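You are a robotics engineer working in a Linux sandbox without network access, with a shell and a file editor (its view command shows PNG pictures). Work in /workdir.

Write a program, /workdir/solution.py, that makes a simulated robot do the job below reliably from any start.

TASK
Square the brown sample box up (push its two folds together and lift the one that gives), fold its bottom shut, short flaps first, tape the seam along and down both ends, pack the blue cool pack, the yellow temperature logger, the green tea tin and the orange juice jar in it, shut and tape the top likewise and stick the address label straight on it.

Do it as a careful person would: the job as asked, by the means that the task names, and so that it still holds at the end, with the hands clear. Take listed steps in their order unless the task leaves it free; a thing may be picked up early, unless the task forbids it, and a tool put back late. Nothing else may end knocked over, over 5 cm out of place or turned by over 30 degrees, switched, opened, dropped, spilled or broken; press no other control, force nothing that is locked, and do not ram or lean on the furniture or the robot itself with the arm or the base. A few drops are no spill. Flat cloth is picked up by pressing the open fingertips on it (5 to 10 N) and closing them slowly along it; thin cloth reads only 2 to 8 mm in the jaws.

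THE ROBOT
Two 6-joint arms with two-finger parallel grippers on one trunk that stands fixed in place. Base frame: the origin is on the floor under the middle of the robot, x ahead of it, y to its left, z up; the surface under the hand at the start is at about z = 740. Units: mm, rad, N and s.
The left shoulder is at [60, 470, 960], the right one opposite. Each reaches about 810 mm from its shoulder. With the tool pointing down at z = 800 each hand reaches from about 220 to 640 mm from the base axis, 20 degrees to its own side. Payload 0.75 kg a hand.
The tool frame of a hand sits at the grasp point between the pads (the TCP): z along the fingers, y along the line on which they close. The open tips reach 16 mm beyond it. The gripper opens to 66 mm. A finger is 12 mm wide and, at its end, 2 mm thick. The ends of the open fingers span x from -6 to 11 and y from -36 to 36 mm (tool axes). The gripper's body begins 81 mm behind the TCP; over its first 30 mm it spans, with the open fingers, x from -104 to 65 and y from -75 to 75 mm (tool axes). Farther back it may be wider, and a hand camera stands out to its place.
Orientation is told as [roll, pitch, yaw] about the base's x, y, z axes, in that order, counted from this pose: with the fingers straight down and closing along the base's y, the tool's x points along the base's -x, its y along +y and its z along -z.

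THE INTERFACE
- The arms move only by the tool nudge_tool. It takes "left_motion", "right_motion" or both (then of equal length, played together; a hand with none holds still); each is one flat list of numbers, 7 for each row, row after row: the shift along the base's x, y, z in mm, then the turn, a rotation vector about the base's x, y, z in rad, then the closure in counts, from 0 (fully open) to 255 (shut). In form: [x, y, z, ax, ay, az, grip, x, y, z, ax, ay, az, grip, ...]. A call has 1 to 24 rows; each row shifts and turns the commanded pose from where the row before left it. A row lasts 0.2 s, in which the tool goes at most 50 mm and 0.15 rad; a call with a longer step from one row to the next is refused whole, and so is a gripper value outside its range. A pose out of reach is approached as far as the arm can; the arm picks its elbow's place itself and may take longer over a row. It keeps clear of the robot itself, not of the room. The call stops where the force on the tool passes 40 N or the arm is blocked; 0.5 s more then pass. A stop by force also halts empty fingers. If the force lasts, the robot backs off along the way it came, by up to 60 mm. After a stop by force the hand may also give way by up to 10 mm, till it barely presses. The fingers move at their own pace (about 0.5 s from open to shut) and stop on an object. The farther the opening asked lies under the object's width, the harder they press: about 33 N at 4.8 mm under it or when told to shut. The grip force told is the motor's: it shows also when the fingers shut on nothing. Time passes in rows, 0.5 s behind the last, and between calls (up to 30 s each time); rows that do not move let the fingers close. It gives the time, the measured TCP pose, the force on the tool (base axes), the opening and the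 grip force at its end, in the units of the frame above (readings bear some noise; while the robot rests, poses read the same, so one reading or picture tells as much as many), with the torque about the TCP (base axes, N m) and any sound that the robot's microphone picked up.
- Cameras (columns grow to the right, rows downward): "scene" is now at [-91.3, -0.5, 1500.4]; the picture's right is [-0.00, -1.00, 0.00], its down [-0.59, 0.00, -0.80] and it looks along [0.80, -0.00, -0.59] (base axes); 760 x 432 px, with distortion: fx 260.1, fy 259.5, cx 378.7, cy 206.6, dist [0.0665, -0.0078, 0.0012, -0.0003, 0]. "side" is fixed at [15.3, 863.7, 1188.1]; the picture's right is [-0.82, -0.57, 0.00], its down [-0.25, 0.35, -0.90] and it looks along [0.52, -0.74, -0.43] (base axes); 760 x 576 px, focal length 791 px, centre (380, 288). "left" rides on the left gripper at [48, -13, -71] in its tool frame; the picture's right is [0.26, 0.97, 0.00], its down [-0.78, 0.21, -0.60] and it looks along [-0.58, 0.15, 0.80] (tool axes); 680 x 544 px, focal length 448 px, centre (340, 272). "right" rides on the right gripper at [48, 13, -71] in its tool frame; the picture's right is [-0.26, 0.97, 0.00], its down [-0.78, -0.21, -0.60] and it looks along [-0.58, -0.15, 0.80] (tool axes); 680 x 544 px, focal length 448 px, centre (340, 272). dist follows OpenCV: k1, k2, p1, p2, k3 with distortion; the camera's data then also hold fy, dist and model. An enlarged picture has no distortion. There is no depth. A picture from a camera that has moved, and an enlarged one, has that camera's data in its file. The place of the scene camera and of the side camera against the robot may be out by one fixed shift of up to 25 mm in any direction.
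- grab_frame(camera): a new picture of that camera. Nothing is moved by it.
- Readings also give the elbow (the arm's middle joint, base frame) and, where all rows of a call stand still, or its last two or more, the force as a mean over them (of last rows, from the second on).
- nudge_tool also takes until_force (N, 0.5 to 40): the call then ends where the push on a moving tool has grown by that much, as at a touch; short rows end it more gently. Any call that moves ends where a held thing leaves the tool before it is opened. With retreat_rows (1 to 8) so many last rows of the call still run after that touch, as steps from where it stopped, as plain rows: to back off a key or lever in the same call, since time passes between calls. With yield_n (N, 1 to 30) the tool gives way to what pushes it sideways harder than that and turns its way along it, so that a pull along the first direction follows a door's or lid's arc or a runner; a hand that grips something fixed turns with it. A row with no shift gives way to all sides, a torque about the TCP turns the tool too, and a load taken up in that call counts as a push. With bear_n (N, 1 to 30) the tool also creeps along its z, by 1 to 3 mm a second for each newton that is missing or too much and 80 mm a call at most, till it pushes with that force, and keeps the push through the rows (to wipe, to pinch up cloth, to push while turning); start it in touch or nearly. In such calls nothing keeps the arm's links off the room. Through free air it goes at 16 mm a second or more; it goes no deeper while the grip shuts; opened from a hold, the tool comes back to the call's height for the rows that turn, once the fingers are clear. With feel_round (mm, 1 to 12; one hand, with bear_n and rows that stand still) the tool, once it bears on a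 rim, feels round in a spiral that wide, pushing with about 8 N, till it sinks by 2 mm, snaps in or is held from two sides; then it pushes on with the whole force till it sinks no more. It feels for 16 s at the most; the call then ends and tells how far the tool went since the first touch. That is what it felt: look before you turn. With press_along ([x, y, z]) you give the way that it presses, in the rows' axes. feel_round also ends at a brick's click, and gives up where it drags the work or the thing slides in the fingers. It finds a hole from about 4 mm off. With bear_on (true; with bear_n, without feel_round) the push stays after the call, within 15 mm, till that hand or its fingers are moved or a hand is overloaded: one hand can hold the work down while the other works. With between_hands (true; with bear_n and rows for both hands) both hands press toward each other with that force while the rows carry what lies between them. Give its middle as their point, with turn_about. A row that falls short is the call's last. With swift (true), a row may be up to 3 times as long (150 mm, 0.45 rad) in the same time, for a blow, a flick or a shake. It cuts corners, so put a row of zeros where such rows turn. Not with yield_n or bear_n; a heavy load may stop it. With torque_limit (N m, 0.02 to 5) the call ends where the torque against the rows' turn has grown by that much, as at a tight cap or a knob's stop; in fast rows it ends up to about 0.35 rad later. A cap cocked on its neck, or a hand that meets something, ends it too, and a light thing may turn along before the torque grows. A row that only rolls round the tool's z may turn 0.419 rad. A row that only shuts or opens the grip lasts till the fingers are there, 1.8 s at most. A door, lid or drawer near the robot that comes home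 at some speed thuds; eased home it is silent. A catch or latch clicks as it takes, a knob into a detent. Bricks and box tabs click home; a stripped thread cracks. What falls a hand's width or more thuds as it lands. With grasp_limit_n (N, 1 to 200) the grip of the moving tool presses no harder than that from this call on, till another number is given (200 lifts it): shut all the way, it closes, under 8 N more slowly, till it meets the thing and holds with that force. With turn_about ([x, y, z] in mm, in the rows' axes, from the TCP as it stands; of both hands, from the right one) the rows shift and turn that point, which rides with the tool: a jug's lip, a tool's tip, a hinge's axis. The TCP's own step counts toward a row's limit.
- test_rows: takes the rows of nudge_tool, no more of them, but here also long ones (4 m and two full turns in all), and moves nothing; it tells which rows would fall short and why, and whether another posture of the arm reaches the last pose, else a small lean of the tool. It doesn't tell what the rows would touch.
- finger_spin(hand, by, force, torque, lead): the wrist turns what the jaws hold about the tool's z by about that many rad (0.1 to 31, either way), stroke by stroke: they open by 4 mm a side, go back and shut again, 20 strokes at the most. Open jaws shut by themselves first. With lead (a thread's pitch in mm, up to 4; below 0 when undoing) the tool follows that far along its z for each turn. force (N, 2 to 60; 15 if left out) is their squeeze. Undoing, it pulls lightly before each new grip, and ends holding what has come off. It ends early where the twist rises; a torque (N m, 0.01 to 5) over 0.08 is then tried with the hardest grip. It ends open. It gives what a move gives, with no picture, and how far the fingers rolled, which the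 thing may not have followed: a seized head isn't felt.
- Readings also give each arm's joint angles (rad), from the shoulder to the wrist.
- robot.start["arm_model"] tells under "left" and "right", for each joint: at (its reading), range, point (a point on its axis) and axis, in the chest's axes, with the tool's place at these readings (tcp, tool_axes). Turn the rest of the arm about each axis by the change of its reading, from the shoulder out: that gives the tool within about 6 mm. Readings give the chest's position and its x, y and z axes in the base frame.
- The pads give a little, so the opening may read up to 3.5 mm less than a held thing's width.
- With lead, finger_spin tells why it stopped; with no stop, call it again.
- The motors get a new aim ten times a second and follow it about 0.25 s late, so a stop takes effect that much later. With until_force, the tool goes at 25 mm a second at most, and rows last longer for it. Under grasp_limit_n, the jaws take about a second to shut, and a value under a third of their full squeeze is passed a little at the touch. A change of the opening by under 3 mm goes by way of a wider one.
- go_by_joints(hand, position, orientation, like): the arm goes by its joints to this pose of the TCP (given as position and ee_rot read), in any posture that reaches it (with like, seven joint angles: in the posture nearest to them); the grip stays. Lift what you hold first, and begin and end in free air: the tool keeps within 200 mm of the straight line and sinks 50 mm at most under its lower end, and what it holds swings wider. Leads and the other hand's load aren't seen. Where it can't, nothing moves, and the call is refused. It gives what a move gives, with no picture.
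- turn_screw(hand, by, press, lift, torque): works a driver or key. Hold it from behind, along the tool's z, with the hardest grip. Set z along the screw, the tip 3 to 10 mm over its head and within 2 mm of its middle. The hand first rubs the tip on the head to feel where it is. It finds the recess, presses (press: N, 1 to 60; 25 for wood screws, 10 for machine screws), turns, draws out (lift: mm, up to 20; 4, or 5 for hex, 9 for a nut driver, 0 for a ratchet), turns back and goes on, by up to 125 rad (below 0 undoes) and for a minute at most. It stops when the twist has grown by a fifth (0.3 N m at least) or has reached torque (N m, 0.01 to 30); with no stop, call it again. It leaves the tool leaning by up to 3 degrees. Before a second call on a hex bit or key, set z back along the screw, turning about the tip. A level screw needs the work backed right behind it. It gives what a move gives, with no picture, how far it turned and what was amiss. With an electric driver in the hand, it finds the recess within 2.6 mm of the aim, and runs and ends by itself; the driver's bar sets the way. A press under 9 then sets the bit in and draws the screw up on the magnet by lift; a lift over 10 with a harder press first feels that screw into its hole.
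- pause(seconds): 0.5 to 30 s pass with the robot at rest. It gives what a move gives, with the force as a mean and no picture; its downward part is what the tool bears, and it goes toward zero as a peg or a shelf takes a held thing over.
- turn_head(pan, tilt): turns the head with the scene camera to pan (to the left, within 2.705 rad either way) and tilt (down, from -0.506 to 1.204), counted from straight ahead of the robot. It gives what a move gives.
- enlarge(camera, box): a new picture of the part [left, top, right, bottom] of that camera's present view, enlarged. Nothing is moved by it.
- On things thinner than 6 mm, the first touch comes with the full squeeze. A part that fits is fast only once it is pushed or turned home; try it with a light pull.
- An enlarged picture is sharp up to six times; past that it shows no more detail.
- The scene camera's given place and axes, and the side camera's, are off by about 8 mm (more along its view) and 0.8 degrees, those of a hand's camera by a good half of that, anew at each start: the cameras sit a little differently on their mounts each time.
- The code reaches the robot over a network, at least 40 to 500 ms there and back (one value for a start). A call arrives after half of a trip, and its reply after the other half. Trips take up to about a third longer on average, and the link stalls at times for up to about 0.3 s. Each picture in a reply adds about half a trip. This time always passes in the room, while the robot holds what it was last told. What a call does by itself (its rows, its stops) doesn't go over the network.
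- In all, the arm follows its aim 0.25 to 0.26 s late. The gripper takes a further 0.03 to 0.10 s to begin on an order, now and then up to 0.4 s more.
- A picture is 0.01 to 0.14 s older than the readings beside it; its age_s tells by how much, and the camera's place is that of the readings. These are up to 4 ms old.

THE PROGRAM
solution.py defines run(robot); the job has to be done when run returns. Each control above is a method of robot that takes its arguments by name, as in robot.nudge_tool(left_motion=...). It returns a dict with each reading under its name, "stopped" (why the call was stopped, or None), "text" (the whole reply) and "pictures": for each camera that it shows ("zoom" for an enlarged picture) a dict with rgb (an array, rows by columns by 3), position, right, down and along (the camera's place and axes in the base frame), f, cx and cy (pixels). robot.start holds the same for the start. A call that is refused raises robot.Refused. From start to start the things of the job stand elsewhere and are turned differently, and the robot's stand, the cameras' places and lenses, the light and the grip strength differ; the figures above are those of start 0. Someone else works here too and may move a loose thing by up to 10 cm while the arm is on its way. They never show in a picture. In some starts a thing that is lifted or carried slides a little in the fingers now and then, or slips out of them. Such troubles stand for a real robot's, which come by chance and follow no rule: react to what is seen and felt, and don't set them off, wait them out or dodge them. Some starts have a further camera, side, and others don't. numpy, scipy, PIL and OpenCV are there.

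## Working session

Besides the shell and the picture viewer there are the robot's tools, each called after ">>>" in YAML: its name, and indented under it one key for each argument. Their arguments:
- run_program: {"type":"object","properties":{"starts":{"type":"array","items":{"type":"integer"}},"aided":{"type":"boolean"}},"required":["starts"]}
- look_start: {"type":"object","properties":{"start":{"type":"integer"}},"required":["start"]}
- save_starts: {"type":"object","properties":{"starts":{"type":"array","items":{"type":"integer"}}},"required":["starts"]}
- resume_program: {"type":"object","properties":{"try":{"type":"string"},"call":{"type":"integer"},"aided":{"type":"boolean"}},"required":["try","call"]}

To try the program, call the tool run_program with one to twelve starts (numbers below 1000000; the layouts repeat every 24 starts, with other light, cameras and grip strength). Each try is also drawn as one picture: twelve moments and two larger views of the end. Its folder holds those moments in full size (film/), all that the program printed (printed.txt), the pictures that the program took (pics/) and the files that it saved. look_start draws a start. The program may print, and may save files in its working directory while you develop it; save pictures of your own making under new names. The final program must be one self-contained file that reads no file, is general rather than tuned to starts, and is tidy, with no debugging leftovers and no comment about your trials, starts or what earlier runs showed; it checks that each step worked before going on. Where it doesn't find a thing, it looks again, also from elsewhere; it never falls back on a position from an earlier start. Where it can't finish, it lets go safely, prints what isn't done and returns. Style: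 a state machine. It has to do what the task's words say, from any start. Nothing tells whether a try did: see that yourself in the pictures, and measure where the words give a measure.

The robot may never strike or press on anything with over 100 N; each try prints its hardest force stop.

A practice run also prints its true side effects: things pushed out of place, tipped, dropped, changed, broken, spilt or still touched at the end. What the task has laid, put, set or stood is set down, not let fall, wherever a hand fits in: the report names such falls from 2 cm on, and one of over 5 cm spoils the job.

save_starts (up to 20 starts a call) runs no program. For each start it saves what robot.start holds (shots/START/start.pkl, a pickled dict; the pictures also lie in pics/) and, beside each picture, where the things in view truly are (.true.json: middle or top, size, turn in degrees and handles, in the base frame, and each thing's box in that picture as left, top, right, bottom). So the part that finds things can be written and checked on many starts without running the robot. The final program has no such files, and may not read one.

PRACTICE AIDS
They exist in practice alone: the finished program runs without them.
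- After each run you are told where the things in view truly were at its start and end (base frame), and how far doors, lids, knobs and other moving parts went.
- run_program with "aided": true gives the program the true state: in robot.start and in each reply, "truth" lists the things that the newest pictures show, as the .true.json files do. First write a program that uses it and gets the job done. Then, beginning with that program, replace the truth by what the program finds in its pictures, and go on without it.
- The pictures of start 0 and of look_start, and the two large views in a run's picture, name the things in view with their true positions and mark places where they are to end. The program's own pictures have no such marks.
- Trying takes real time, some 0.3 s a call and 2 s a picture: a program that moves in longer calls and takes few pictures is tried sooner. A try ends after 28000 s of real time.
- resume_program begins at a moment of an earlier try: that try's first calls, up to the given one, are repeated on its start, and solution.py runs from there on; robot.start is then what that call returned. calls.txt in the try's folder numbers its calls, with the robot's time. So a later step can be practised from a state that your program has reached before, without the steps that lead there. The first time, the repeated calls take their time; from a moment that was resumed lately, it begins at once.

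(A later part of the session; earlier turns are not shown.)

```bash
cd /workdir && cat src/20_arm.py
```

```text
# ---------------------------------------------------------------- the arms

SHOULDER = vec(60, -470, 960)
UPPER_ARM, UPPER_ARM_BEND, FOREARM, HAND = 305.85, 0.196, 300.0, 199.8
JOINT_LOW = vec(-3.0, -1.75, 0.42, -3.0, -1.75, -3.0)
JOINT_HIGH = vec(3.0, 1.19, 3.0, 3.0, 2.12, 3.0)
DEAD_BAND = np.radians([0.17, 1.12, 0.4, 0.18, 0.25, 0.25])
DROOP = np.radians([0.3, 0.22, 0.16, 0.4, 0.4, 2.0])            # rad per N m of the arm's own weight
SOFTNESS = np.radians([0.36, 0.5, 0.19, 0.7, 0.32, 4.2])        # rad per N m of a load
SWEEP = vec(500, 500, 400, 200, 220, 100)                       # mm that the hand goes for one rad
SHORTFALL = vec(0.01, 0.015, 0.1, 0.06, 0.04, 0.2)              # by so much a joint may fall short at its end
WRIST_BEND = 0.22                                               # rows do not lead a straighter wrist well
OPENING = 66.0
TIP = vec(4, 0, 16)                                             # middle of the fingertips, tool axes
HAND_BALLS = np.array([(x, s * y, z, radius) for s in (1, -1) for x, y, z, radius in (
    (4, 30, 6, 10), (8, 40, -20, 18), (10, 45, -52, 24), (0, 50, -100, 30), (52, 6, -78, 15), (-82, 6, -102, 27),
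    (0, 8, -135, 38), (0, 8, -195, 40))], float)
CLUTTER = Block(on_table(0, 0, 0), (2000, 2000, 78))             # all that lies about on the table
BASE_PLATE = Block(shift(0, 0, 740), (190, 2000, 100))
SURROUNDINGS = [CLUTTER, BASE_PLATE, Block(shift(-130, 0, 1200), (90, 90, 600))]


def about_z(a):
    return np.array([[np.cos(a), -np.sin(a), 0], [np.sin(a), np.cos(a), 0], [0, 0, 1]])


def about_y(a):
    return np.array([[np.cos(a), 0, np.sin(a)], [0, 1, 0], [-np.sin(a), 0, np.cos(a)]])


def room(track):
    """How far (rad) the joints stay from their ends along a track; below zero it is out of reach."""
    return min((track - JOINT_LOW).min(), (JOINT_HIGH - track).min())


def wrist_turn(a, b):
    """If the wrist straightens between two postures: those just before and after, alike in all other joints."""
    if a[4] * b[4] >= 0:
        return ()
    straight = a + (b - a) * a[4] / (a[4] - b[4])
    return [straight + np.copysign(WRIST_BEND, q[4]) * np.eye(6)[4] for q in (a, b)]


def gap(balls, others):
    return (cdist(balls[:, :3], others[:, :3]) - balls[:, 3:] - others[:, 3]).min()


class Arm:
    """One arm: its kinematics, how its readings are off, and how its soft joints trail a command."""

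    def __init__(self, side, start):
        self.side = side
        self.sign = 1 if side == "left" else -1
        self.mirror = np.diag([1.0, -self.sign, 1.0, 1.0])
        self.shoulder = place(self.mirror, SHOULDER)
        self.offsets = np.zeros(6)
        self.stand = np.eye(4)
        self.load, self.load_balls = (0.0, np.zeros(3)), np.zeros((0, 4))
        self.push, self.pushing, self.push_point = np.zeros(3), np.zeros(3), TIP
        self.read(start)
        self.told_mount = inverse(self.told) @ camera_pose(start["pictures"][side])
        self.mount = self.told_mount
        self.opening = min(self.width, OPENING)
        self.aim_joints = self.joints
        self.lead = np.zeros(6)
        self.bias = np.zeros(6)
        self.command = self.command_for(self.joints, self.lead)

    def read(self, reply):
        side = self.side
        axes = Rotation.from_euler("xyz", reply[side + "_ee_rot"]).as_matrix()
        self.told = pose(reply[side + "_position"], axes) @ DOWN
        self.joints = np.delete(np.array(reply[side + "_joint angles"], float), 2)
        self.width = reply[side + "_grip_width"]
        self.force = np.array(reply[side + "_contact_force"], float)

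    def set_errors(self, errors):
        """Joint offsets (6), the shoulder's shift and tilt (5), the camera's seat (6)."""
        self.offsets = np.radians(errors[:6])
        self.stand = pose(self.shoulder) @ twist(np.r_[errors[6:11], 0]) @ pose(-self.shoulder)
        self.mount = self.told_mount @ twist(errors[11:17])

    @staticmethod
    def links(q):
        """Elbow, wrist, joint axes and tool axes of a right arm."""
        waist = about_z(q[0])
        fore = waist @ about_y(q[1] + q[2])
        rolled = fore @ about_z(q[3])
        tool = rolled @ about_y(q[4]) @ about_z(q[5])
        elbow = SHOULDER + UPPER_ARM * (waist @ about_y(q[1] + UPPER_ARM_BEND))[:, 2]
        axes = np.array([Z, waist[:, 1], waist[:, 1], fore[:, 2], rolled[:, 1], tool[:, 2]])
        return elbow, elbow + FOREARM * fore[:, 2], axes, tool

    def ideal_pose(self, q):
        _, wrist, _, tool = self.links(q)
        return self.mirror @ pose(wrist + HAND * tool[:, 2], tool) @ self.mirror

    def ideal_joints(self, T, near=None):
        """Of the wrist's two postures this takes the one nearest to `near`, else the one bent forward."""
        T = self.mirror @ T @ self.mirror
        wrist = T[:3, 3] - HAND * T[:3, 2] - SHOULDER
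        bend = np.arccos(np.clip((wrist @ wrist - UPPER_ARM ** 2 - FOREARM ** 2) / (2 * UPPER_ARM * FOREARM), -1, 1))
        waist = np.arctan2(wrist[1], wrist[0])
        lean = (np.arctan2(np.hypot(*wrist[:2]), wrist[2])
                - np.arctan2(FOREARM * np.sin(bend), UPPER_ARM + FOREARM * np.cos(bend)))
        W = (about_z(waist) @ about_y(lean + bend)).T @ T[:3, :3]
        postures = [vec(waist, lean - UPPER_ARM_BEND, bend + UPPER_ARM_BEND, np.arctan2(s * W[1, 2], s * W[0, 2]),
                        s * np.arccos(np.clip(W[2, 2], -1, 1)), np.arctan2(s * W[2, 1], -s * W[2, 0])) for s in (1, -1)]
        return postures[near is not None and int(np.cos(postures[0][3] - near[3]) < 0)]

    def pose_at(self, q):
        return self.stand @ self.ideal_pose(q + self.offsets)

    def joints_for(self, T, near=None):
        return self.ideal_joints(inverse(self.stand) @ T, near) - self.offsets

    def track(self, poses, near):
        """The joints along a path that sets out from the posture `near`."""
        return np.unwrap(list(itertools.accumulate(poses, lambda q, T: self.joints_for(T, q), initial=near)), axis=0)[1:]

    def reach(self, poses, near):
        """The same within the joints' ranges."""
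        track = self.track(poses, near)
        reached = np.clip(track, JOINT_LOW - 0.02, JOINT_HIGH + 0.02)
        if (np.abs(track - reached) > SHORTFALL).any():
            raise Trouble("the %s arm does not reach" % self.side)
        return reached

    def postures(self, T):
        q = self.joints_for(T)
        return q, self.joints_for(T, q + np.pi)

    def ease(self, path):
        """How well the arm can follow a path (below zero: not at all), and the posture to begin it in."""
        poses, rated = finely(path), []
        for q in self.postures(path[0]):
            track = self.track(poses, q)
            score = min(room(track), np.abs(track[:, 4]).min() / 1.5, 0.3)
            rated.append((score * (1 - 0.04 * np.abs(q - self.aim_joints).sum()) if score > 0 else score, q))
        return max(rated, key=lambda pair: pair[0])

    def within_reach(self, T):
        """The same pose, drawn toward the shoulder if it lies too far out."""
        out = place(T, -HAND * Z) - self.shoulder
        return pose(-unit(out) * max(np.linalg.norm(out) - 580, 0)) @ T

    def balls(self, q):
        """Balls (x, y, z, radius) that cover the hand, its load and the forearm."""
        elbow, wrist, _, _ = self.links(q)
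        hand = np.vstack([HAND_BALLS, self.load_balls])
        return np.column_stack([np.vstack([place(self.pose_at(q), hand[:, :3]), place(self.mirror, np.linspace(wrist, elbow, 6))]),
                                np.r_[hand[:, 3], [32] * 6]])

    def fingers(self):
        """The corners of each finger, in the tool's axes."""
        sections = (((-1.5, 9), (0, 2), 16), ((-12, 32), (0, 22), -45))
        return [[(x, s * (self.width / 2 + y), z) for xs, ys, z in sections for x in xs for y in ys] for s in (1, -1)]

    def corrected(self, told, joints):
        return self.pose_at(joints) @ inverse(self.ideal_pose(joints)) @ told

    @property
    def now(self):
        return self.corrected(self.told, self.joints)

    @property
    def goal(self):
        return self.pose_at(self.aim_joints)

    def trail(self):
        """How far the fingertips are from where they were sent."""
        return place(self.now, TIP) - place(self.goal, TIP)

    def sag(self, q):
        """How far the joints give under the arm's weight, its load and what it pushes with."""
        elbow, wrist, axes, tool = self.links(q)
        pivots = np.array([SHOULDER, SHOULDER, elbow, wrist, wrist, wrist])
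        hand = pose(wrist + HAND * tool[:, 2], tool) @ self.mirror

        def torque(force, at, joints=6):
            return (np.cross(at - pivots, force) * axes).sum(1) * (np.arange(6) < joints) / 1000

        own = (torque(-7.8 * Z, 0.35 * SHOULDER + 0.65 * elbow, 2) + torque(-6.9 * Z, (elbow + wrist) / 2, 3)
               + torque(-6.4 * Z, wrist + tool @ vec(-12, 0, 70)))
        weight, centre = self.load
        return DROOP * own + SOFTNESS * (torque(-weight * Z, place(hand, centre))
                                         + torque(-place(self.mirror, self.pushing), place(hand, self.push_point)))

    def command_for(self, q, lead):
        """The command that brings the joints to q in spite of their friction and their load."""
        T = self.ideal_pose(q)
        T = stepped(T, step(self.ideal_pose(q + self.sag(q) - lead), T))
        return pose(T[:3, 3] + self.bias[:3], T[:3, :3] @ spin(self.bias[3:]))

    def learn_bias(self, gain):
        """Takes up what the arm, at rest in free air, is off its aim."""
        miss = step(self.told, self.ideal_pose(self.aim_joints))
        self.bias += gain * np.r_[miss[:3], self.told[:3, :3].T @ miss[3:]]
        self.lead_by(gain * (self.aim_joints - self.ideal_joints(self.told, self.aim_joints)))

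    def lead_by(self, change):
        """Joints that are to move are sent ahead by what their friction holds back."""
        self.lead = np.clip(self.lead + 6 * change, -DEAD_BAND, DEAD_BAND)

    def row_to(self, q):
        self.lead_by(q - self.aim_joints)
        self.aim_joints = q
        self.pushing = self.pushing + (self.push - self.pushing) / max(1.0, np.linalg.norm(self.push - self.pushing) / 4)
        row = step(self.command, self.command_for(q, self.lead))
        row /= max(1.0, np.linalg.norm(row[:3]) / 49.5, np.linalg.norm(row[3:]) / 0.149)
        self.command = stepped(self.command, row)
        return [*map(float, row), float(np.clip(255 * (1 - self.opening / OPENING), 0, 255))]

    def restart(self):
        """After a stop the command lies where the arm stands."""
        self.aim_joints, self.lead = self.joints, np.zeros(6)
        self.push = self.pushing = np.zeros(3)
        self.command = self.command_for(self.joints, self.lead)


class Rig:
    """The robot: moves the arms along true poses and takes pictures with true camera poses."""

    def __init__(self, robot):
        self.robot = robot
        self.left, self.right = Arm("left", robot.start), Arm("right", robot.start)
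        self.arms = (self.left, self.right)
        self.head = robot.start["pictures"]["scene"]
        self.head_error = np.eye(4)
        self.obstacles = []
        self.gains = {}

    def call(self, name, **arguments):
        try:
            reply = getattr(self.robot, name)(**arguments)
        except self.robot.Refused as refusal:
            raise Trouble("the robot refused: %s" % refusal) from None
        if "left_position" in reply:
            for arm in self.arms:
                arm.read(reply)
        return reply

    def play(self, tracks, free, **options):
        """Plays a list of joint angles for each arm, one to a row."""
        count = max(map(len, tracks.values()))
        size = -(-count // -(-count // 24))
        for first in range(0, count, size):
            rows = {arm.side + "_motion": [number for i in range(first, min(first + size, count))
                                           for number in arm.row_to(track[min(i, len(track) - 1)])]
                    for arm, track in tracks.items()}
            reply = self.call("nudge_tool", **rows, **options)
            if reply["stopped"] or "out of reach" in reply["text"]:
                for arm in self.arms if reply["stopped"] else tracks:
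                    arm.restart()
                reason = reply["stopped"] or "a pose was out of reach"
                raise Slip(reason) if "left the tool" in reason else Trouble(reason)
            if free:
                for arm in tracks:
                    arm.learn_bias(0.6)
        for arm in tracks:
            arm.aim_joints = arm.joints_for(arm.goal, arm.joints)

    def move(self, paths, speed=120.0, rate=35.0, free=False, rest=1, **options):
        """Moves in straight lines through poses; `paths` maps each arm to a pose or a list of poses.

        With `free` nothing is touched on the way, so that what an arm is off can be corrected.
        """
        paths = {arm: [arm.goal] + (path if isinstance(path, list) else [path]) for arm, path in paths.items()}
        legs = max(map(len, paths.values())) - 1
        paths = {arm: path + path[-1:] * (legs + 1 - len(path)) for arm, path in paths.items()}
        steps = {arm: [step(a, b) for a, b in zip(path, path[1:])] for arm, path in paths.items()}
        seconds = [max(max(np.linalg.norm(s[i][:3]) / speed, np.degrees(np.linalg.norm(s[i][3:])) / rate, 1e-3)
                       for s in steps.values()) for i in range(legs)]
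        seconds = [np.ceil(s / 0.2) * 0.2 if s > 0.15 else s for s in seconds]
        ends = np.r_[0, np.cumsum(seconds)]
        marks = np.interp(np.linspace(0, ends[-1], int(np.ceil(ends[-1] / 0.2 - 1e-6)) + 1)[1:], ends, range(legs + 1))
        tracks = {}
        for arm, path in paths.items():
            poses = [stepped(path[i], steps[arm][i] * (mark - i))
                     for mark, i in zip(marks, np.minimum(marks.astype(int), legs - 1))]
            tracks[arm] = arm.reach(poses + poses[-1:] * rest, arm.aim_joints)
        self.play(tracks, free, **options)

    def route(self, arm, goal, others):
        """Postures, one to a row, that lead to the posture `goal` clear of the scene and of the balls `others`."""
        def clearance(q):
            balls = arm.balls(q)
            return min(gap(balls, others), *((block.distance(balls[:, :3]) - balls[:, 3]).min()
                                             for block in SURROUNDINGS + self.obstacles))

        def fine(corners):
            corners = corners[:1] + [q for a, b in zip(corners, corners[1:]) for q in (*wrist_turn(a, b), b)]
            return np.vstack([np.linspace(a, b, 2 + int(np.abs((b - a) * SWEEP).max() / 20)) for a, b in zip(corners, corners[1:])])

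        def worst(postures):
            gone = np.r_[0, np.cumsum(np.abs(np.diff(postures, axis=0) * SWEEP).max(1))]
            wanted = np.minimum(20, np.minimum(ends[0] + 0.1 * gone, ends[1] + 0.1 * (gone[-1] - gone)) - 4)
            return min(clearance(q) - least for q, least in zip(postures, wanted))

        def paced(postures):
            poses = [arm.ideal_pose(q) for q in postures]
            rows = np.cumsum([0] + [max(np.linalg.norm(s[:3]) / 42, np.linalg.norm(s[3:]) / 0.135, np.abs(d).max() / 0.2, 1e-3)
                                    for s, d in zip(map(step, poses, poses[1:]), np.diff(postures, axis=0))])
            marks = np.linspace(0, rows[-1], int(np.ceil(rows[-1])) + 1)[1:]
            return np.column_stack([np.interp(marks, rows, joint) for joint in postures.T])

        start, dice = arm.aim_joints, np.random.default_rng(0)
        ends = clearance(start), clearance(goal)
        detours = [[]]
        for size in np.linspace(0.15, 1, 30):
            away = np.r_[dice.uniform((-0.7, -0.9, -0.5), (0.2, -0.2, 0.5)), dice.uniform(-0.4, 0.4, 3) * (1, 0, 1)] * size
            detours += [[(start + goal) / 2 + away], [start + away, goal + away]]
        for vias in detours:
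            corners = [start, *(np.clip(q, JOINT_LOW, JOINT_HIGH) for q in vias), goal]
            if worst(fine(corners)) >= 0:
                return [q for a, b in zip(corners, corners[1:]) for q in (*paced(fine([a, b])), b, b)][:-1]
        raise Trouble("the %s arm finds no free way" % arm.side)

    def swing(self, goals):
        """Goes by the joints through free air. A goal is a pose, or a path: the arm gets ready to follow it."""
        tracks = {}
        for arm, goal in goals.items():
            path, q = (goal, arm.ease(goal)[1]) if isinstance(goal, list) else ([goal], arm.joints_for(goal))
            q = arm.reach(finely(path), q)[0]
            other = self.left if arm is self.right else self.right
            track = self.route(arm, q, other.balls(tracks[other][-1] if tracks else other.aim_joints))
            flips = q[4] * arm.aim_joints[4] < 0
            if tracks and (flips or gap(np.vstack([*map(arm.balls, track)]), np.vstack([*map(other.balls, tracks[other])])) < 30):
                self.play(tracks, True)
                tracks = {}
            tracks[arm] = self.straighten_through(arm, track) if flips else track
        self.play(tracks, True)

    def straighten_through(self, arm, track):
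        """Follows a track past the place where the wrist is straight, which rows cannot pass; gives the rest."""
        before, after = max(map(wrist_turn, [arm.aim_joints] + track, track), key=len)
        self.play({arm: [q for q in track if q[4] / before[4] > 1] + [before]}, False)
        arm.aim_joints, arm.lead, arm.bias = after, np.zeros(6), np.zeros(6)
        arm.command = arm.command_for(arm.aim_joints, arm.lead)
        reply = self.call("go_by_joints", hand=arm.side, position=arm.command[:3, 3].tolist(),
                          orientation=Rotation.from_matrix((arm.command @ DOWN)[:3, :3]).as_euler("xyz").tolist(),
                          like=np.insert(arm.aim_joints, 2, 0.0).tolist())
        if reply["stopped"] or np.abs(arm.joints - arm.aim_joints).max() > 0.8:
            arm.restart()
            raise Trouble("the %s wrist did not turn over" % arm.side)
        return [q for q in track[:-1] if q[4] / after[4] > 1] + track[-1:]

    def settle(self, *arms, within=1.5):
        """Corrects arms that stand in free air till they are at their goals."""
        for _ in range(4):
            misses = {arm: step(arm.now, arm.goal) for arm in arms}
            off = [arm for arm, miss in misses.items()
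                   if np.linalg.norm(miss[:3]) > within or np.linalg.norm(miss[3:]) > within / 150]
            if not off:
                return
            self.play({arm: [arm.aim_joints] * 2 for arm in off}, True)

    def jaws(self, openings, rows=4, **options):
        for arm, opening in openings.items():
            arm.opening = opening
        self.play({arm: [arm.aim_joints] * rows for arm in openings}, False, **options)

    def press(self, forces):
        """Makes arms push with these forces (N) where they stand, till told otherwise."""
        for arm, force in forces.items():
            arm.push = np.asarray(force, float)
        rows = 2 + int(max(np.linalg.norm(arm.push - arm.pushing) for arm in forces) / 4)
        self.play({arm: [arm.aim_joints] * rows for arm in forces}, False)

    def develop(self, camera, picture):
        if camera not in self.gains:
            self.gains[camera] = white_balance(picture["rgb"])
        return View(picture, self.gains[camera])

    def hand_view(self, arm):
        view = self.develop(arm.side, self.call("grab_frame", camera=arm.side)["pictures"][arm.side])
        view.joints, view.told = arm.joints, view.pose @ inverse(arm.told_mount)
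        view.pose = arm.corrected(view.told, view.joints) @ arm.mount
        view.hidden = finger_mask(arm, view, 10) > 0
        return view

    def face_table(self):
        self.call("turn_head", pan=0.0, tilt=0.9)
        self.head = self.call("grab_frame", camera="scene")["pictures"]["scene"]

    def head_view(self, points):
        """An enlarged picture from the head that shows all these points."""
        whole = View(self.head)
        pixels = whole.project(points)
        size = vec(*whole.rgb.shape[1::-1])
        half = size / 2 * min(1.0, (np.ptp(pixels, axis=0) / size).max() * 1.06)
        middle = np.clip((pixels.min(0) + pixels.max(0)) / 2, half, size - half)
        box = [int(round(v)) for v in (*(middle - half), *(middle + half))]
        view = self.develop("scene", self.call("enlarge", camera="scene", box=box)["pictures"]["zoom"])
        view.told = view.pose
        view.pose = self.head_error @ view.told
        view.hidden = robot_mask(self.arms, view) > 0
        return view
```

```bash
cd /workdir && grep -n "^==\|^T\|^!\|^M" runs/073_start135/notes.txt | cut -c1-170 | sed -n 1,120p
```

```text
1:== survey lying call 0 t 0 cpu 1
3:== make_room lying call 46 t 88 cpu 10
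9:== square_up lying call 56 t 105 cpu 11
13:== stand_up lying call 74 t 158 cpu 13
17:== check_stance bottom call 92 t 193 cpu 14
18:== fold_short_flaps bottom call 100 t 212 cpu 15
21:== fold_long_flaps bottom call 107 t 229 cpu 17
35:== hold_shut bottom call 135 t 285 cpu 19
40:== take_gun bottom call 147 t 315 cpu 20
45:== check_gun bottom call 158 t 339 cpu 21
47:== take_gun bottom call 167 t 362 cpu 22
52:== check_gun bottom call 176 t 377 cpu 23
54:== take_gun bottom call 185 t 399 cpu 24
59:== check_gun bottom call 194 t 415 cpu 25
61:== tape bottom call 197 t 422 cpu 25
79:== return_gun bottom call 220 t 481 cpu 26
82:== check_tape bottom call 224 t 485 cpu 26
86:== hold_shut bottom call 229 t 493 cpu 26
91:== take_gun bottom call 239 t 512 cpu 27
96:== check_gun bottom call 250 t 536 cpu 28
98:== take_gun bottom call 259 t 558 cpu 29
103:== check_gun bottom call 268 t 574 cpu 31
105:== take_gun bottom call 277 t 596 cpu 31
110:== check_gun bottom call 286 t 612 cpu 33
112:== tape bottom call 289 t 619 cpu 33
131:== return_gun bottom call 315 t 685 cpu 34
134:== check_tape bottom call 319 t 689 cpu 34
138:== hold_shut bottom call 324 t 697 cpu 34
143:== take_gun bottom call 334 t 716 cpu 35
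148:== check_gun bottom call 348 t 743 cpu 36
150:== take_gun bottom call 357 t 766 cpu 37
```

```bash
cd /workdir && sed -n 17,160p runs/073_start135/notes.txt | cut -c1-200; cat src/55_paths.py
```

```text
== check_stance bottom call 92 t 193 cpu 14
== fold_short_flaps bottom call 100 t 212 cpu 15
  101 see box q 0.76  [375.1   8.4] 1.1 [88.6  0.   0.   0.   0. ] br[-86.9   3.9  -5.3] le[  1.8 122.9  -3.3] ri[  -3.7 -121.    -3.3] lw=89 rw=89
  103 see box q 0.83  [374.8   8.4] 1.4 [88.3  0.   0.   0.   0. ] br[-86.6   4.3  -5.3] ba[86.2 -2.4 -1.3] le[  2.7 122.9  -3.3] ri[  -4.1 -121.    -3.3] bw=91 fbf=1 lw=89 rw=89
== fold_long_flaps bottom call 107 t 229 cpu 17
  108 see box q 0.84  [370.8   5.9] 0.9 [89.6  0.   0.  88.  88. ] br[-87.7   2.   -5.3] ba[85.3 -0.1 -1.3] le[  1.5 122.4  -3.3] ri[  -2.9 -120.6   -3.3] bw=90 fbf=1 lbf=85 lw=90 rbf=85 rw=90
  114 see box q 0.85  [368.7   6.2] 1.8 [88.9  0.   0.  88.  88. ] br[-85.6   3.1  -5.3] ba[87.4 -1.8 -1.3] le[  5.6 122.1  -3.3] ri[  -2.8 -120.8   -3.3] bw=90 fbf=1 lbf=85 lw=90 rbf=85 rw=90
    117 press l 8N off [ 3.2  4.2 -2.1] F [-7.4 18.4  1.6] r 8N off [ 2.6 -4.3 -3.4] F [ -2.9 -19.    0.7]
    123 press l 0N off [-3.8 -1.  -1.9] F [-1.   0.5  2.4] r 0N off [ 5.5 -5.6  1.7] F [ 2.4 -2.   1.2]
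  125 see box q 0.99  [367.  -21.4] 52.9 [91.  0.  0. 88. 88.] br[-86.4  -3.6  -1.3] ba[87.2  1.7 -1.3] le[  1.3 121.1  -1.3] ri[   0.3 -122.3   -1.3] bw=88 fbf=1 lbf=85 lw=92 rbf=85 rw=92
  M 126 short flap 0.00
  M 126 short flap 0.12
  129 see box q 0.99  [367.  -21.3] 52.9 [91.2  0.   0.  88.  88. ] br[-86.5  -3.8  -1.3] ba[87.1  1.7 -1.3] le[  1.1 121.   -1.3] ri[   0.3 -122.4   -1.3] bw=88 fbf=1 ftf=-1 lbf=85 lw=92 rbf=85 rw=92
  M 131 trail [10.6  5.3  5.7]
  M 131 trail [-2.   0.5  3.8]
  M 132 trail [ 1.4 -2.8 10.8]
  M 132 trail [ 1.4  3.8 10.7]
    133 press l 7N off [-1.3 -4.2 -1.7] F [-0.2 -1.9 14. ] r 7N off [ 0.8  2.6 -1.2] F [ 0.5  2.8 13.4]
== hold_shut bottom call 135 t 285 cpu 19
  141 see box q 0.93  [368.7 -18.7] 52.7 [90.  49.3 44.2 88.  88. ] br[-87.8  -1.6  -1.3] ba[85.2  0.2 -1.3] le[  0.6 121.8  -1.3] bbf=47 bw=89 fbf=47 ftf=1 lbf=88 lw=91 rbf=88
    144 press l 14N off [-1.2 -3.5 -2.4] F [-3.1  6.6 23.5]
    145 press l 14N off [-0.9 -3.6 -2.4] F [-1.8  7.4 23.3]
  M 146 trail [-0.9 -3.6 -2.4]
== take_gun bottom call 147 t 315 cpu 20
  148 see tape gun q 0.81  [ 501.  -208.9] -4.2  no truth
  M 148 room tape gun box 33 others 72 ease 0.06
  152 see tape gun q 0.66  [ 502.7 -209. ] -4.8  true off [-3.6 -1.   0. ] [-3.7 -2.   0. ] tilt 0
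  M 154 shows the gun 0.40 true off [-3.6 -1.   0. ] [-3.7 -2.   0. ] tilt 0
== check_gun bottom call 158 t 339 cpu 21
  160 held tape gun q 1.00 [-4.4  0.1  3.1 -0.  18.6  0. ] w 22.0 true off [-0.9 -1.4  6. ] [-1.  -0.3  6.2] tilt 113
== take_gun bottom call 167 t 362 cpu 22
  168 see tape gun q 0.86  [ 497.1 -209.4] -4.5  true off [-1.9 -1.7  0. ] [-1.2 -1.1  0. ] tilt 0
  M 168 room tape gun box 32 others 70 ease 0.08
  170 see tape gun q 0.62  [ 499.  -209.2] -5.2  true off [-3.9 -1.5  0. ] [-3. -2.  0.] tilt 0
  M 172 shows the gun 0.37 true off [-3.9 -1.5  0. ] [-3. -2.  0.] tilt 0
== check_gun bottom call 176 t 377 cpu 23
  178 held tape gun q 1.00 [-4.9 -0.1  2.1  0.  19.2  0. ] w 21.7 true off [-1.4 -0.8  6. ] [-1.5 -0.2  5.4] tilt 113
== take_gun bottom call 185 t 399 cpu 24
  186 see tape gun q 0.88  [ 498.6 -210.1] -5.7  true off [-1.5 -2.   0. ] [-1.6 -1.5  0. ] tilt 0
  M 186 room tape gun box 31 others 69 ease 0.08
  188 see tape gun q 0.63  [ 500.1 -209.7] -6.3  true off [-3.2 -2.1  0. ] [-3.1 -2.7  0. ] tilt 0
  M 190 shows the gun 0.40 true off [-3.2 -2.1  0. ] [-3.1 -2.7  0. ] tilt 0
== check_gun bottom call 194 t 415 cpu 25
  196 held tape gun q 1.00 [-5.1  0.2  3.4  0.  20.1 -0. ] w 21.9 true off [-1.3 -1.6  6. ] [-1.8 -0.6  6.2] tilt 114
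== tape bottom call 197 t 422 cpu 25
    198 roll [-160  -40  148]  -> [-160.5    6.2  -40.7] w 21.9 q4 -1.05
  M 198 trail [-0.1  0.3  1.6]
    199 roll [-135.7  -40.   148. ]  -> [-145.1    4.1  -44.1] w 21.9 q4 -1.03
  ! 200 ['heard: rip']
    200 press r 7N off [ 7.9 -2.4 -1.7] F [13.5 -5.5 -7.9]
  ! 201 ['heard: rip']
    201 roll [-132.7    0.   158. ] (7, 0) -> [-137.7    5.3   -7.4] w 22.9 q4 -1.07
  ! 202 ['heard: rip']
    202 roll [-132.7   14.3  158. ] (7, 0) -> [-138.1    4.3    7.6] w 22.9 q4 -1.06
    203 roll [-135.7   28.   105. ]  -> [-134.9    2.6   26.7] w 21.8 q4 -0.58
    204 roll [-103.   28.   88.]  -> [-101.2    3.8   26.9] w 21.8 q4 -0.29
  ! 205 ['heard: rip']
    205 roll [-103.   12.   85.] (0, -5) -> [-104.8    3.6   14.1] w 21.7 q4 -0.21
  ! 206 ['heard: rip']
    206 roll [-70  12  85] (1, -5) -> [-66.    2.1  14. ] w 21.7 q4 -0.14
  T 206 tape the right arm does not reach
  ! 209 ['heard: snap']
== return_gun bottom call 220 t 481 cpu 26
  222 see box q 1.00  [365.6 -13.8] 52.0 [90.  83.4 80.9 90.  90. ] br[-86.8  -2.1  -1.3] 
  223 see tape gun q 0.82  [ 494.9 -208.7] -5.0  no truth
== check_tape bottom call 224 t 485 cpu 26
  M 225 strip [9 9 9 0 0 0 0 0 0 0 0 0]
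  M 225 strip [0 0 0]
  T 225 check_tape the seam is not taped
== hold_shut bottom call 229 t 493 cpu 26
  233 see box q 0.98  [365.7 -13.8] 51.9 [90.  83.7 80.2 90.  90. ] br[-86.9  -2.1  -1.3] ba[87.3  0.4 -1.3] le[  1.2 120.8  -1.3] ri[  -0.7 -122.6   -1.3] bbf=90 btf=1 bw=89 fbf=90 lbf=90 lw=91 rbf=9
    236 press l 14N off [-1.1 -1.4 -2.4] F [-5.1  8.4 25.3]
    237 press l 14N off [-1.2 -1.6 -2.5] F [-8.7 11.1 25. ]
  M 238 trail [-1.2 -1.6 -2.5]
== take_gun bottom call 239 t 512 cpu 27
  240 see tape gun q 0.82  [ 494.9 -208.7] -5.1  no truth
  M 240 room tape gun box 34 others 70 ease 0.06
  244 see tape gun q 0.68  [ 496.5 -208.8] -5.8  true off [-3.6 -1.5  0. ] [-3.5 -2.1  0. ] tilt 0
  M 246 shows the gun 0.38 true off [-3.6 -1.5  0. ] [-3.5 -2.1  0. ] tilt 0
== check_gun bottom call 250 t 536 cpu 28
  252 held tape gun q 1.00 [-5.5  0.1  2.9 -0.  18.2  0. ] w 21.7 true off [-1.3 -1.3  6. ] [-0.8 -0.1  5.6] tilt 113
== take_gun bottom call 259 t 558 cpu 29
  260 see tape gun q 0.82  [ 501.9 -210.1] -0.4  true off [-1.8 -1.1  0. ] [-1.9 -0.9  0. ] tilt 0
  M 260 room tape gun box 44 others 73 ease 0.09
  262 see tape gun q 0.60  [ 503.5 -210. ] -1.0  true off [-3.6 -0.8  0. ] [-3.5 -1.6  0. ] tilt 0
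  M 264 shows the gun 0.36 true off [-3.6 -0.8  0. ] [-3.5 -1.6  0. ] tilt 0
== check_gun bottom call 268 t 574 cpu 31
  270 held tape gun q 1.00 [-2.4  0.2  2.2  0.  13.3  0. ] w 21.7 true off [-1.2 -0.7  5.7] [-1.1  0.2  5.9] tilt 109
== take_gun bottom call 277 t 596 cpu 31
  278 see tape gun q 0.84  [ 498.2 -210.7] -2.3  true off [-1.5 -2.   0. ] [-2.2 -1.   0. ] tilt 0
  M 278 room tape gun box 41 others 70 ease 0.09
  280 see tape gun q 0.60  [ 499.5 -210.7] -3.0  true off [-3.  -1.6  0. ] [-3.5 -1.6  0. ] tilt 0
  M 282 shows the gun 0.37 true off [-3.  -1.6  0. ] [-3.5 -1.6  0. ] tilt 0
== check_gun bottom call 286 t 612 cpu 33
  288 held tape gun q 1.00 [-2.9  0.   1.5  0.  14.9  0. ] w 22.0 true off [-0.8 -0.9  5.8] [-1.6 -0.3  5.9] tilt 110
== tape bottom call 289 t 619 cpu 33
    290 roll [-160  -40  148]  -> [-159.9    7.4  -37.5] w 21.9 q4 -1.05
  M 290 trail [-0.4 -0.1  2.9]
  ! 292 ['heard: rip']
    292 roll [-135.7  -40.   148. ]  -> [-146.1    4.7  -45.2] w 21.9 q4 -1.03
    293 press r 7N off [ 9.1 -4.2 -3.1] F [14.5 -5.5 -8.2]
  ! 294 ['heard: rip']
    294 roll [-132.7    0.   158. ] (7, 0) -> [-138.     3.9  -11.3] w 23.4 q4 -1.04
  ! 295 ['heard: rip']
    295 roll [-132.7   24.   158. ] (7, 0) -> [-137.5    5.5   12.3] w 23.2 q4 -1.02
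    296 roll [-135.7   28.   105. ]  -> [-135.6    3.4   25.2] w 21.9 q4 -0.53
    297 roll [-103.   28.   88.]  -> [-101.8    4.6   26.5] w 21.4 q4 -0.21
  ! 298 ['heard: rip']
    298 roll [-103.   12.   85.] (0, -5) -> [-105.7    3.9   14.1] w 21.4 q4 -0.17
  ! 299 ['heard: rip']
    299 roll [-70  12  85] (1, -5) -> [-66.8   4.3  14.1] w 21.4 q4 -0.09
  ! 300 ["right hand out of reach, approached as far as the arm can: row 3 (row 3: the arm can't take that pose from this posture; short by 5.0 mm and 0.0 rad)", 'heard: rip']
  T 300 tape a pose was out of reach
  ! 303 ['heard: snap']
== return_gun bottom call 315 t 685 cpu 34
  317 see box q 1.00  [364.4 -12.6] 51.1 [90.  83.5 81.2 90.  90. ] br[-86.6  -2.4  -1.3] 
  318 see tape gun q 0.80  [ 501.5 -210.2] -2.7  no truth
== check_tape bottom call 319 t 689 cpu 34
  M 320 strip [9 9 9 9 0 0 0 0 0 0 0 0]
  M 320 strip [0 0 0]
  T 320 check_tape the seam is not taped
== hold_shut bottom call 324 t 697 cpu 34
  328 see box q 0.98  [364.4 -12.5] 51.0 [90.  83.5 81.1 90.  90. ] br[-86.7  -2.6  -1.3] ba[87.2  0.  -1.3] le[  1.3 120.9  -1.3] ri[  -0.  -122.9   -1.3] bbf=90 bw=89 fbf=90 ftf=-1 lbf=90 lw=91 rbf=
    331 press l 14N off [-0.6 -3.4 -2.6] F [-6.2  8.3 25.3]
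    332 press l 13N off [-0.9 -3.6 -2.6] F [-5.7  8.1 24.4]
  M 333 trail [-0.9 -3.6 -2.6]
== take_gun bottom call 334 t 716 cpu 35
  335 see tape gun q 0.80  [ 501.4 -210.1] -2.7  no truth
  M 335 room tape gun box 42 others 72 ease 0.06
  339 see tape gun q 0.61  [ 502.6 -210.2] -3.2  true off [-3.2 -1.   0. ] [-3.6 -1.4  0. ] tilt 0
  M 344 shows the gun 0.39 true off [-3.2 -1.   0. ] [-3.6 -1.4  0. ] tilt 0
== check_gun bottom call 348 t 743 cpu 36
  350 held tape gun q 1.00 [ 4.9 -0.3  0.5  0.  11.9  0. ] w 21.6 true off [-0.9 -1.4  5. ] [-1.3  0.1  5.8] tilt 107
== take_gun bottom call 357 t 766 cpu 37
  365 see tape gun q 0.84  [ 493.3 -207.8] -5.0  no truth
# ---------------------------------------------------------------- where the hands go

SLIDE = 135.0                   # how far the box is slid to the right while it is squared
OFF_END = END + 12              # where the middle of the gun's roller is while it rolls on an end wall
GUN_GRIP = aim((5, 0, 31), -Z, -Y)


def tips(frame, at, along, closing, point=TIP):
    """The tool pose that puts a point of the fingertips at a place given in `frame`."""
    return frame @ aim(at, along, closing) @ pose(-point)


def raised(T, height):
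    return shift(0, 0, height) @ T


def on_flat_box(frame, sign, height=0.0):
    return tips(frame, (-20, sign * 150 - WIDTH / 2, 11 + height), (sin(15), 0, -cos(15)), Y)


def on_fold(frame, sign, angle, back=0.0):
    """A hand on the lying box when its corners have opened to `angle`.

    The left fingertips stand on the table and lean so that their corners meet the middle of the fold. The right
    hand has one finger behind its fold and the other just over the box.
    """
    frame = frame @ shift(0, sign * back, 0)
    if sign < 0:
        return on_right_wall(frame, angle, np.interp(angle, (2, 90, 132), (170, 161, 155)), np.interp(angle, (108, 132), (80, 66)))
    steep = min(65, 130 - angle)
    at = (0, LENGTH / 2 + 1, 10 * cos(steep) + np.interp(angle, (30, 45, 60), (0, 4, 10)))
    return tips(frame, at, (0, -cos(steep), -sin(steep)), X, vec(-1.3, 0, 16))


def on_right_wall(frame, angle, out=155.0, steep=66.0):
    off = np.interp(angle, (2, 90), (8, 4))
    at = (0, -LENGTH / 2 - out * cos(angle) - off * sin(angle), 3.7 + out * sin(angle) - off * cos(angle))
    return tips(frame, at, (0, cos(steep), -sin(steep)), Y, vec(4, -33, 16))


def on_end(sign, height, roll, lean):
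    """Fingertips on an end wall, in the box's axes. At no roll they stand side by side and a lean points them down."""
    return tips(shift(0, sign * END, height) @ turn(Y, roll), (0, 0, 0), (0, -sign * cos(lean), -sin(lean)), sign * X)


def standing_up(box, sign, station):
    """This and the next two give a list of the box's poses on its way, each with a hand's hold on it."""
    lifted, upright = raised(box.centre, 90), raised(station, HALF_TUBE - 1)
    poses = [box.centre, lifted, *between(lifted, raised(upright, 40), 3), upright]
    return [(B, on_end(sign, 0, 60, lean)) for B, lean in zip(poses, (28, 28, 20, 12, 4, 4))]    # aslant they keep it square


def shifting(box, sign, station):
    """The box is lifted while it stands on its flaps, and slid once it stands on its bottom."""
    lift, height, roll, lean = (15, 8, 230, -52) if box.stage == "bottom" else (0, 25, 220, -65)
    first, last = box.centre, station @ box.middle(box.shape)
    poses = [first, raised(first, lift), *between(raised(first, lift), raised(last, lift), 3), raised(last, -1)]
    return [(B, on_end(1, height, roll, lean) if sign > 0 else on_end(-1, height - 3, -54, 54)) for B in poses]


def turning_over(box, sign, station):
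    poses = [box.centre] + [raised(station, 178) @ turn(Y, angle) for angle in range(0, -181, -30)]
    poses.append(raised(poses[-1], TOP - 179))
    return [(B, on_end(sign, -15, 180, lean)) for B, lean in zip(poses, (-35, -35, -15, 0, 0, 0, 15, 35, 35))]


def flap_point(hinge, angle, length, off):
    """How far out and up a point beside a flap's outer face lies when the flap is folded in by `angle`."""
    return hinge[0] - length * sin(angle) + off * cos(angle), hinge[1] + length * cos(angle) + off * sin(angle)


def on_short_flap(centre, sign, angle):
    out, up = flap_point(SHORT_HINGE, angle, 70, 3)
    steep = np.interp(angle, (0, 90, 150), (50, 70, 90))
    return tips(centre, (0, sign * (out - 2), up), (0, -sign * cos(steep), -sin(steep)), -sign * X, vec(-1.3, 0, 16))


def on_long_flap(centre, sign, angle):
    out, up = flap_point(LONG_HINGE, angle, np.interp(angle, (40, 90), (68, 62)), 6)
    return tips(centre @ shift(sign * out, 0, up) @ turn(Z, 25), (0, 0, 0), (-sign * cos(52), 0, -sin(52)), sign * Y)


def inside_long_flap(centre, sign, angle):
    out, up = flap_point(LONG_HINGE, angle, 62, -6)
    return tips(centre, (sign * out, sign * 10, up), (sign * np.interp(-angle, (0, 60), (0, 0.3)), -sign * 0.5, -0.87), sign * X)


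def astride_seam(top, height):
    return tips(top, (40, 0, height), (-cos(55), 0, -sin(55)), Y)


def beside_seam(top, height):
    return tips(top @ shift(-10, -68, height) @ turn(Z, 14), (0, 0, 0), (0, cos(45), -sin(45)), -X)


def gun_at(top, along, height, slope):
    """The gun's frame with its roller over the seam and its handle rising by `slope` from the way it goes.

    Where the handle lies flat it veers toward the shoulder, which cannot lift the gun at full stretch, and the gun is
    canted to keep the hand off the robot's plate. Where it is steep the gun is aimed a little aside, as the wrist gives.
    """
    nose, cant = vec(-cos(slope), 0, -sin(slope)), turn(X, np.interp(slope, (30, 60), (14, 0)), (0, 0, -22))
    aside, veer = np.interp(slope, (66, 80), (0, 6)), turn(Y, np.interp(slope, (30, 60, 100, 125), (9, 0, 0, 9)))
    return top @ cant @ pose((along, aside, height), np.column_stack([nose, np.cross(Y, nose), Y])) @ veer @ pose(-ROLLER)


def on_edge(T, aside):
    """The way up with the gun. Hanging flat it would swivel in the fingers, so it is rolled on edge on its nose."""
    level = pose(T[:3, 3]) @ turn(Z, heading(T[:, 0]))
    grip = turn(X, np.degrees(np.arcsin(T[2, 1]))) @ inverse(level) @ T
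    return [level @ shift(0, aside + more, height) @ turn(Z, yaw) @ turn(X, roll) @ turn(Z, -dip) @ grip
            for roll, dip, yaw, more, height in ((30, 0, 0, 0, 13), (58, 18, -3, 15, 66), (73, 18, -22, 15, 150))]


def straight_up(T):
    return [raised(T, 110)]


def item_grip(height, lean):
    return aim((0, 0, height), (-sin(lean), 0, -cos(lean)), -Y)


def label_grip(bearing):
    """A pinch on the label's overhanging corner, clear of the feeder's edge."""
    at = (np.interp(bearing, (45, 90), (-42, -50)), -21, LABEL_HEIGHT)
    return tips(np.eye(4), at, (cos(35) * cos(bearing), cos(35) * sin(bearing), -sin(35)), Z)
```

```bash
cd /workdir && ./gp 073_135 150 212 | cut -c1-200; cat dev/a71.py
```

```text
151 grip [ 23. 135.] pitch -3 yaw -0 tilt 0 read [-420.   -2.  -68.] true [-392.   -3. -178.] w 50.5 
153 grip [ 6. 74.] pitch -3 yaw -0 tilt 0 read [-399.    2. -128.] true [-392.   -3. -178.] w 50.5 
155 grip [10. 32.] pitch -3 yaw 0 tilt 0 read [-396.   -5. -169.] true [-392.   -3. -179.] w 50.5 
156 grip [10. 30.] pitch 0 yaw -1 tilt 8 read [-397.   -6. -169.] true [-394.   -2. -168.] w 23.1 
157 grip [ 5. 26.] pitch -18 yaw -0 tilt 80 read [-380.   43.  -94.] true [-365.   -4. -107.] w 22.0 
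158 grip [ 5. 26.] pitch -18 yaw -0 tilt 80 read [-380.   43.  -94.] true [-365.   -4. -107.] w 22.0 
159 grip [ 4. 24.] pitch -19 yaw -0 tilt 113 read [-182.    4.   23.] true [-188.  -46.   34.] w 22.0 
161 grip [ 5. 26.] pitch -18 yaw 0 tilt 80 read [-359.   -4. -108.] true [-360.    2. -105.] w 22.0 
162 grip [ 9. 28.] pitch -4 yaw -0 tilt 30 read [-368.  -30. -202.] true [-383.  -10. -162.] w 22.0 
163 grip [ 9. 29.] pitch -1 yaw 0 tilt 14 read [-379.  -13. -214.] true [-388.   -3. -162.] w 22.0 
164 grip [ 6. 30.] pitch -2 yaw -2 tilt 0 read [-391.    1. -172.] true [-389.    3. -178.] w 36.0 
165 grip [ 3. 62.] pitch -2 yaw 0 tilt 0 read [-397.   11. -142.] true [-390.    1. -178.] w 36.0 
166 grip [ -0. 125.] pitch -2 yaw 0 tilt 0 read [-400.   18.  -78.] true [-390.    1. -178.] w 36.0 
167 grip [  0. 126.] pitch -2 yaw 0 tilt 0 read [-401.   18.  -77.] true [-390.    1. -178.] w 36.0 
169 grip [ 20. 129.] pitch -3 yaw -0 tilt 0 read [-417.    5.  -73.] true [-390.    1. -178.] w 49.9 
171 grip [ 7. 73.] pitch -3 yaw 0 tilt 0 read [-400.    7. -130.] true [-390.    1. -178.] w 49.9 
173 grip [ 7. 31.] pitch -2 yaw -0 tilt 0 read [-392.   -2. -170.] true [-390.    1. -178.] w 49.9 
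174 grip [ 7. 30.] pitch -0 yaw -1 tilt 7 read [-393.   -3. -169.] true [-392.    1. -170.] w 22.9 
175 grip [ 4. 27.] pitch -19 yaw 0 tilt 80 read [-378.   47.  -94.] true [-361.   -4. -107.] w 21.7 
176 grip [ 3. 27.] pitch -19 yaw 0 tilt 80 read [-377.   47.  -94.] true [-361.   -4. -107.] w 21.7 
177 grip [ 2. 24.] pitch -19 yaw 0 tilt 113 read [-180.    5.   23.] true [-187.  -46.   33.] w 21.7 
179 grip [ 3. 26.] pitch -19 yaw 0 tilt 80 read [-356.   -7. -108.] true [-356.   -3. -105.] w 21.7 
180 grip [ 6. 30.] pitch -5 yaw 0 tilt 29 read [-370.  -30. -204.] true [-385.  -13. -163.] w 21.7 
181 grip [ 7. 30.] pitch -1 yaw -0 tilt 14 read [-380.  -14. -217.] true [-390.   -2. -160.] w 21.6 
182 grip [ 4. 30.] pitch -3 yaw -1 tilt 0 read [-391.    1. -169.] true [-393.    5. -179.] w 35.6 
183 grip [ 1. 61.] pitch -2 yaw -1 tilt 0 read [-396.   12. -142.] true [-393.    5. -178.] w 35.6 
184 grip [ -1. 125.] pitch -2 yaw -1 tilt 0 read [-401.   19.  -78.] true [-393.    5. -178.] w 35.6 
185 grip [ -0. 126.] pitch -2 yaw -1 tilt 0 read [-401.   19.  -77.] true [-393.    5. -178.] w 35.6 
187 grip [ 22. 128.] pitch -2 yaw 0 tilt 0 read [-421.   10.  -76.] true [-393.    5. -178.] w 49.8 
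189 grip [ 6. 71.] pitch -3 yaw -0 tilt 0 read [-400.    9. -131.] true [-393.    5. -178.] w 49.8 
191 grip [ 9. 33.] pitch -2 yaw 0 tilt 0 read [-397.    3. -169.] true [-393.    5. -179.] w 49.8 
192 grip [ 8. 31.] pitch 0 yaw -1 tilt 9 read [-396.    2. -168.] true [-394.    5. -168.] w 22.5 
193 grip [ 4. 26.] pitch -19 yaw 0 tilt 80 read [-379.   49.  -94.] true [-363.   -1. -108.] w 21.9 
194 grip [ 4. 26.] pitch -19 yaw 0 tilt 80 read [-379.   49.  -94.] true [-363.   -1. -108.] w 21.9 
195 grip [ 3. 24.] pitch -20 yaw -0 tilt 114 read [-182.    6.   24.] true [-189.  -47.   37.] w 21.9 
197 grip [ 2. 24.] pitch -20 yaw -0 tilt 114 read [-191.  -54.   38.] true [-190.  -48.   37.] w 21.9 
198 grip [ 1. 24.] pitch -20 yaw -0 tilt 95 read [-161.    6.  -41.] true [-159.   12.  -41.] w 21.9 
199 grip [ 1. 24.] pitch -20 yaw -0 tilt 95 read [-145.    4.  -44.] true [-144.   11.  -45.] w 21.9 
200 grip [ 0. 24.] pitch -20 yaw 1 tilt 95 read [-143.    3.  -42.] true [-143.   11.  -47.] w 22.0 rip
201 grip [ 1. 25.] pitch -21 yaw 8 tilt 95 read [-138.    5.   -7.] true [-144.    8.  -31.] w 22.9 rip
202 grip [ 1. 25.] pitch -21 yaw 8 tilt 94 read [-138.    4.    8.] true [-145.    7.  -17.] w 22.9 rip
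203 grip [ 1. 24.] pitch -21 yaw 2 tilt 92 read [-135.    3.   27.] true [-140.    6.   24.] w 21.8 
204 grip [ 1. 25.] pitch -21 yaw 2 tilt 91 read [-101.    4.   27.] true [-106.    6.   26.] w 21.8 
205 grip [ 1. 25.] pitch -20 yaw 1 tilt 90 read [-105.    4.   14.] true [-107.   10.   14.] w 21.7 rip
206 grip [ 1. 25.] pitch -20 yaw 1 tilt 90 read [-66.   2.  14.] true [-68.   9.  14.] w 21.7 rip
207 grip [ 2. 25.] pitch -19 yaw 1 tilt 90 read [-84.   5.  81.] true [-85.  14.  82.] w 21.7 
208 grip [ 1. 25.] pitch -19 yaw 1 tilt 90 read [-84.   5.  83.] true [-85.  13.  83.] w 21.7 
209 grip [ 3. 26.] pitch -19 yaw 0 tilt 80 read [-356.   -7. -111.] true [-357.   -1. -108.] w 21.7 snap
210 grip [ 7. 30.] pitch -4 yaw 0 tilt 29 read [-366.  -33. -207.] true [-383.  -14. -163.] w 21.7 
211 grip [ 8. 30.] pitch -1 yaw -0 tilt 13 read [-378.  -15. -219.] true [-390.   -3. -162.] w 21.6 
212 grip [ 7. 29.] pitch -2 yaw -3 tilt 0 read [-390.    2. -174.] true [-388.    6. -178.] w 36.0 
import sys; sys.path.insert(0,'/workdir/dev')
import lib
from lib import *
class U(pickle.Unpickler):
    def persistent_load(s,n): return getattr(lib,n)
def snap(r,n):
    d=[d for d in U(open('/workdir/runs/%s/snaps.pkl'%r.replace('_','_start'),'rb')).load() if d['n']<=n][-1]; job=Job(FakeRobot()); job.rig.__dict__.update(d['rig'])
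    for a,x in zip(job.arms,d['arms']): a.__dict__.update(x)
    job.__dict__.update(d['state'])
    if job.held: job.held.arm=getattr(job,job.held.arm)
    return job
if __name__=='__main__':
    np.set_printoptions(precision=2)
    job=snap('055_19',155); a=job.right
    def play(tr,*x,**k):
        for q in tr[a][:10]: print(q,a.pose_at(q)[:3,3].round(),round(gap(a.balls(q),job.left.balls(job.left.joints))))
        sys.exit()
    job.rig.play=play; print(a.aim_joints,a.joints,a.load_balls.round().tolist()); job.put_back()
```

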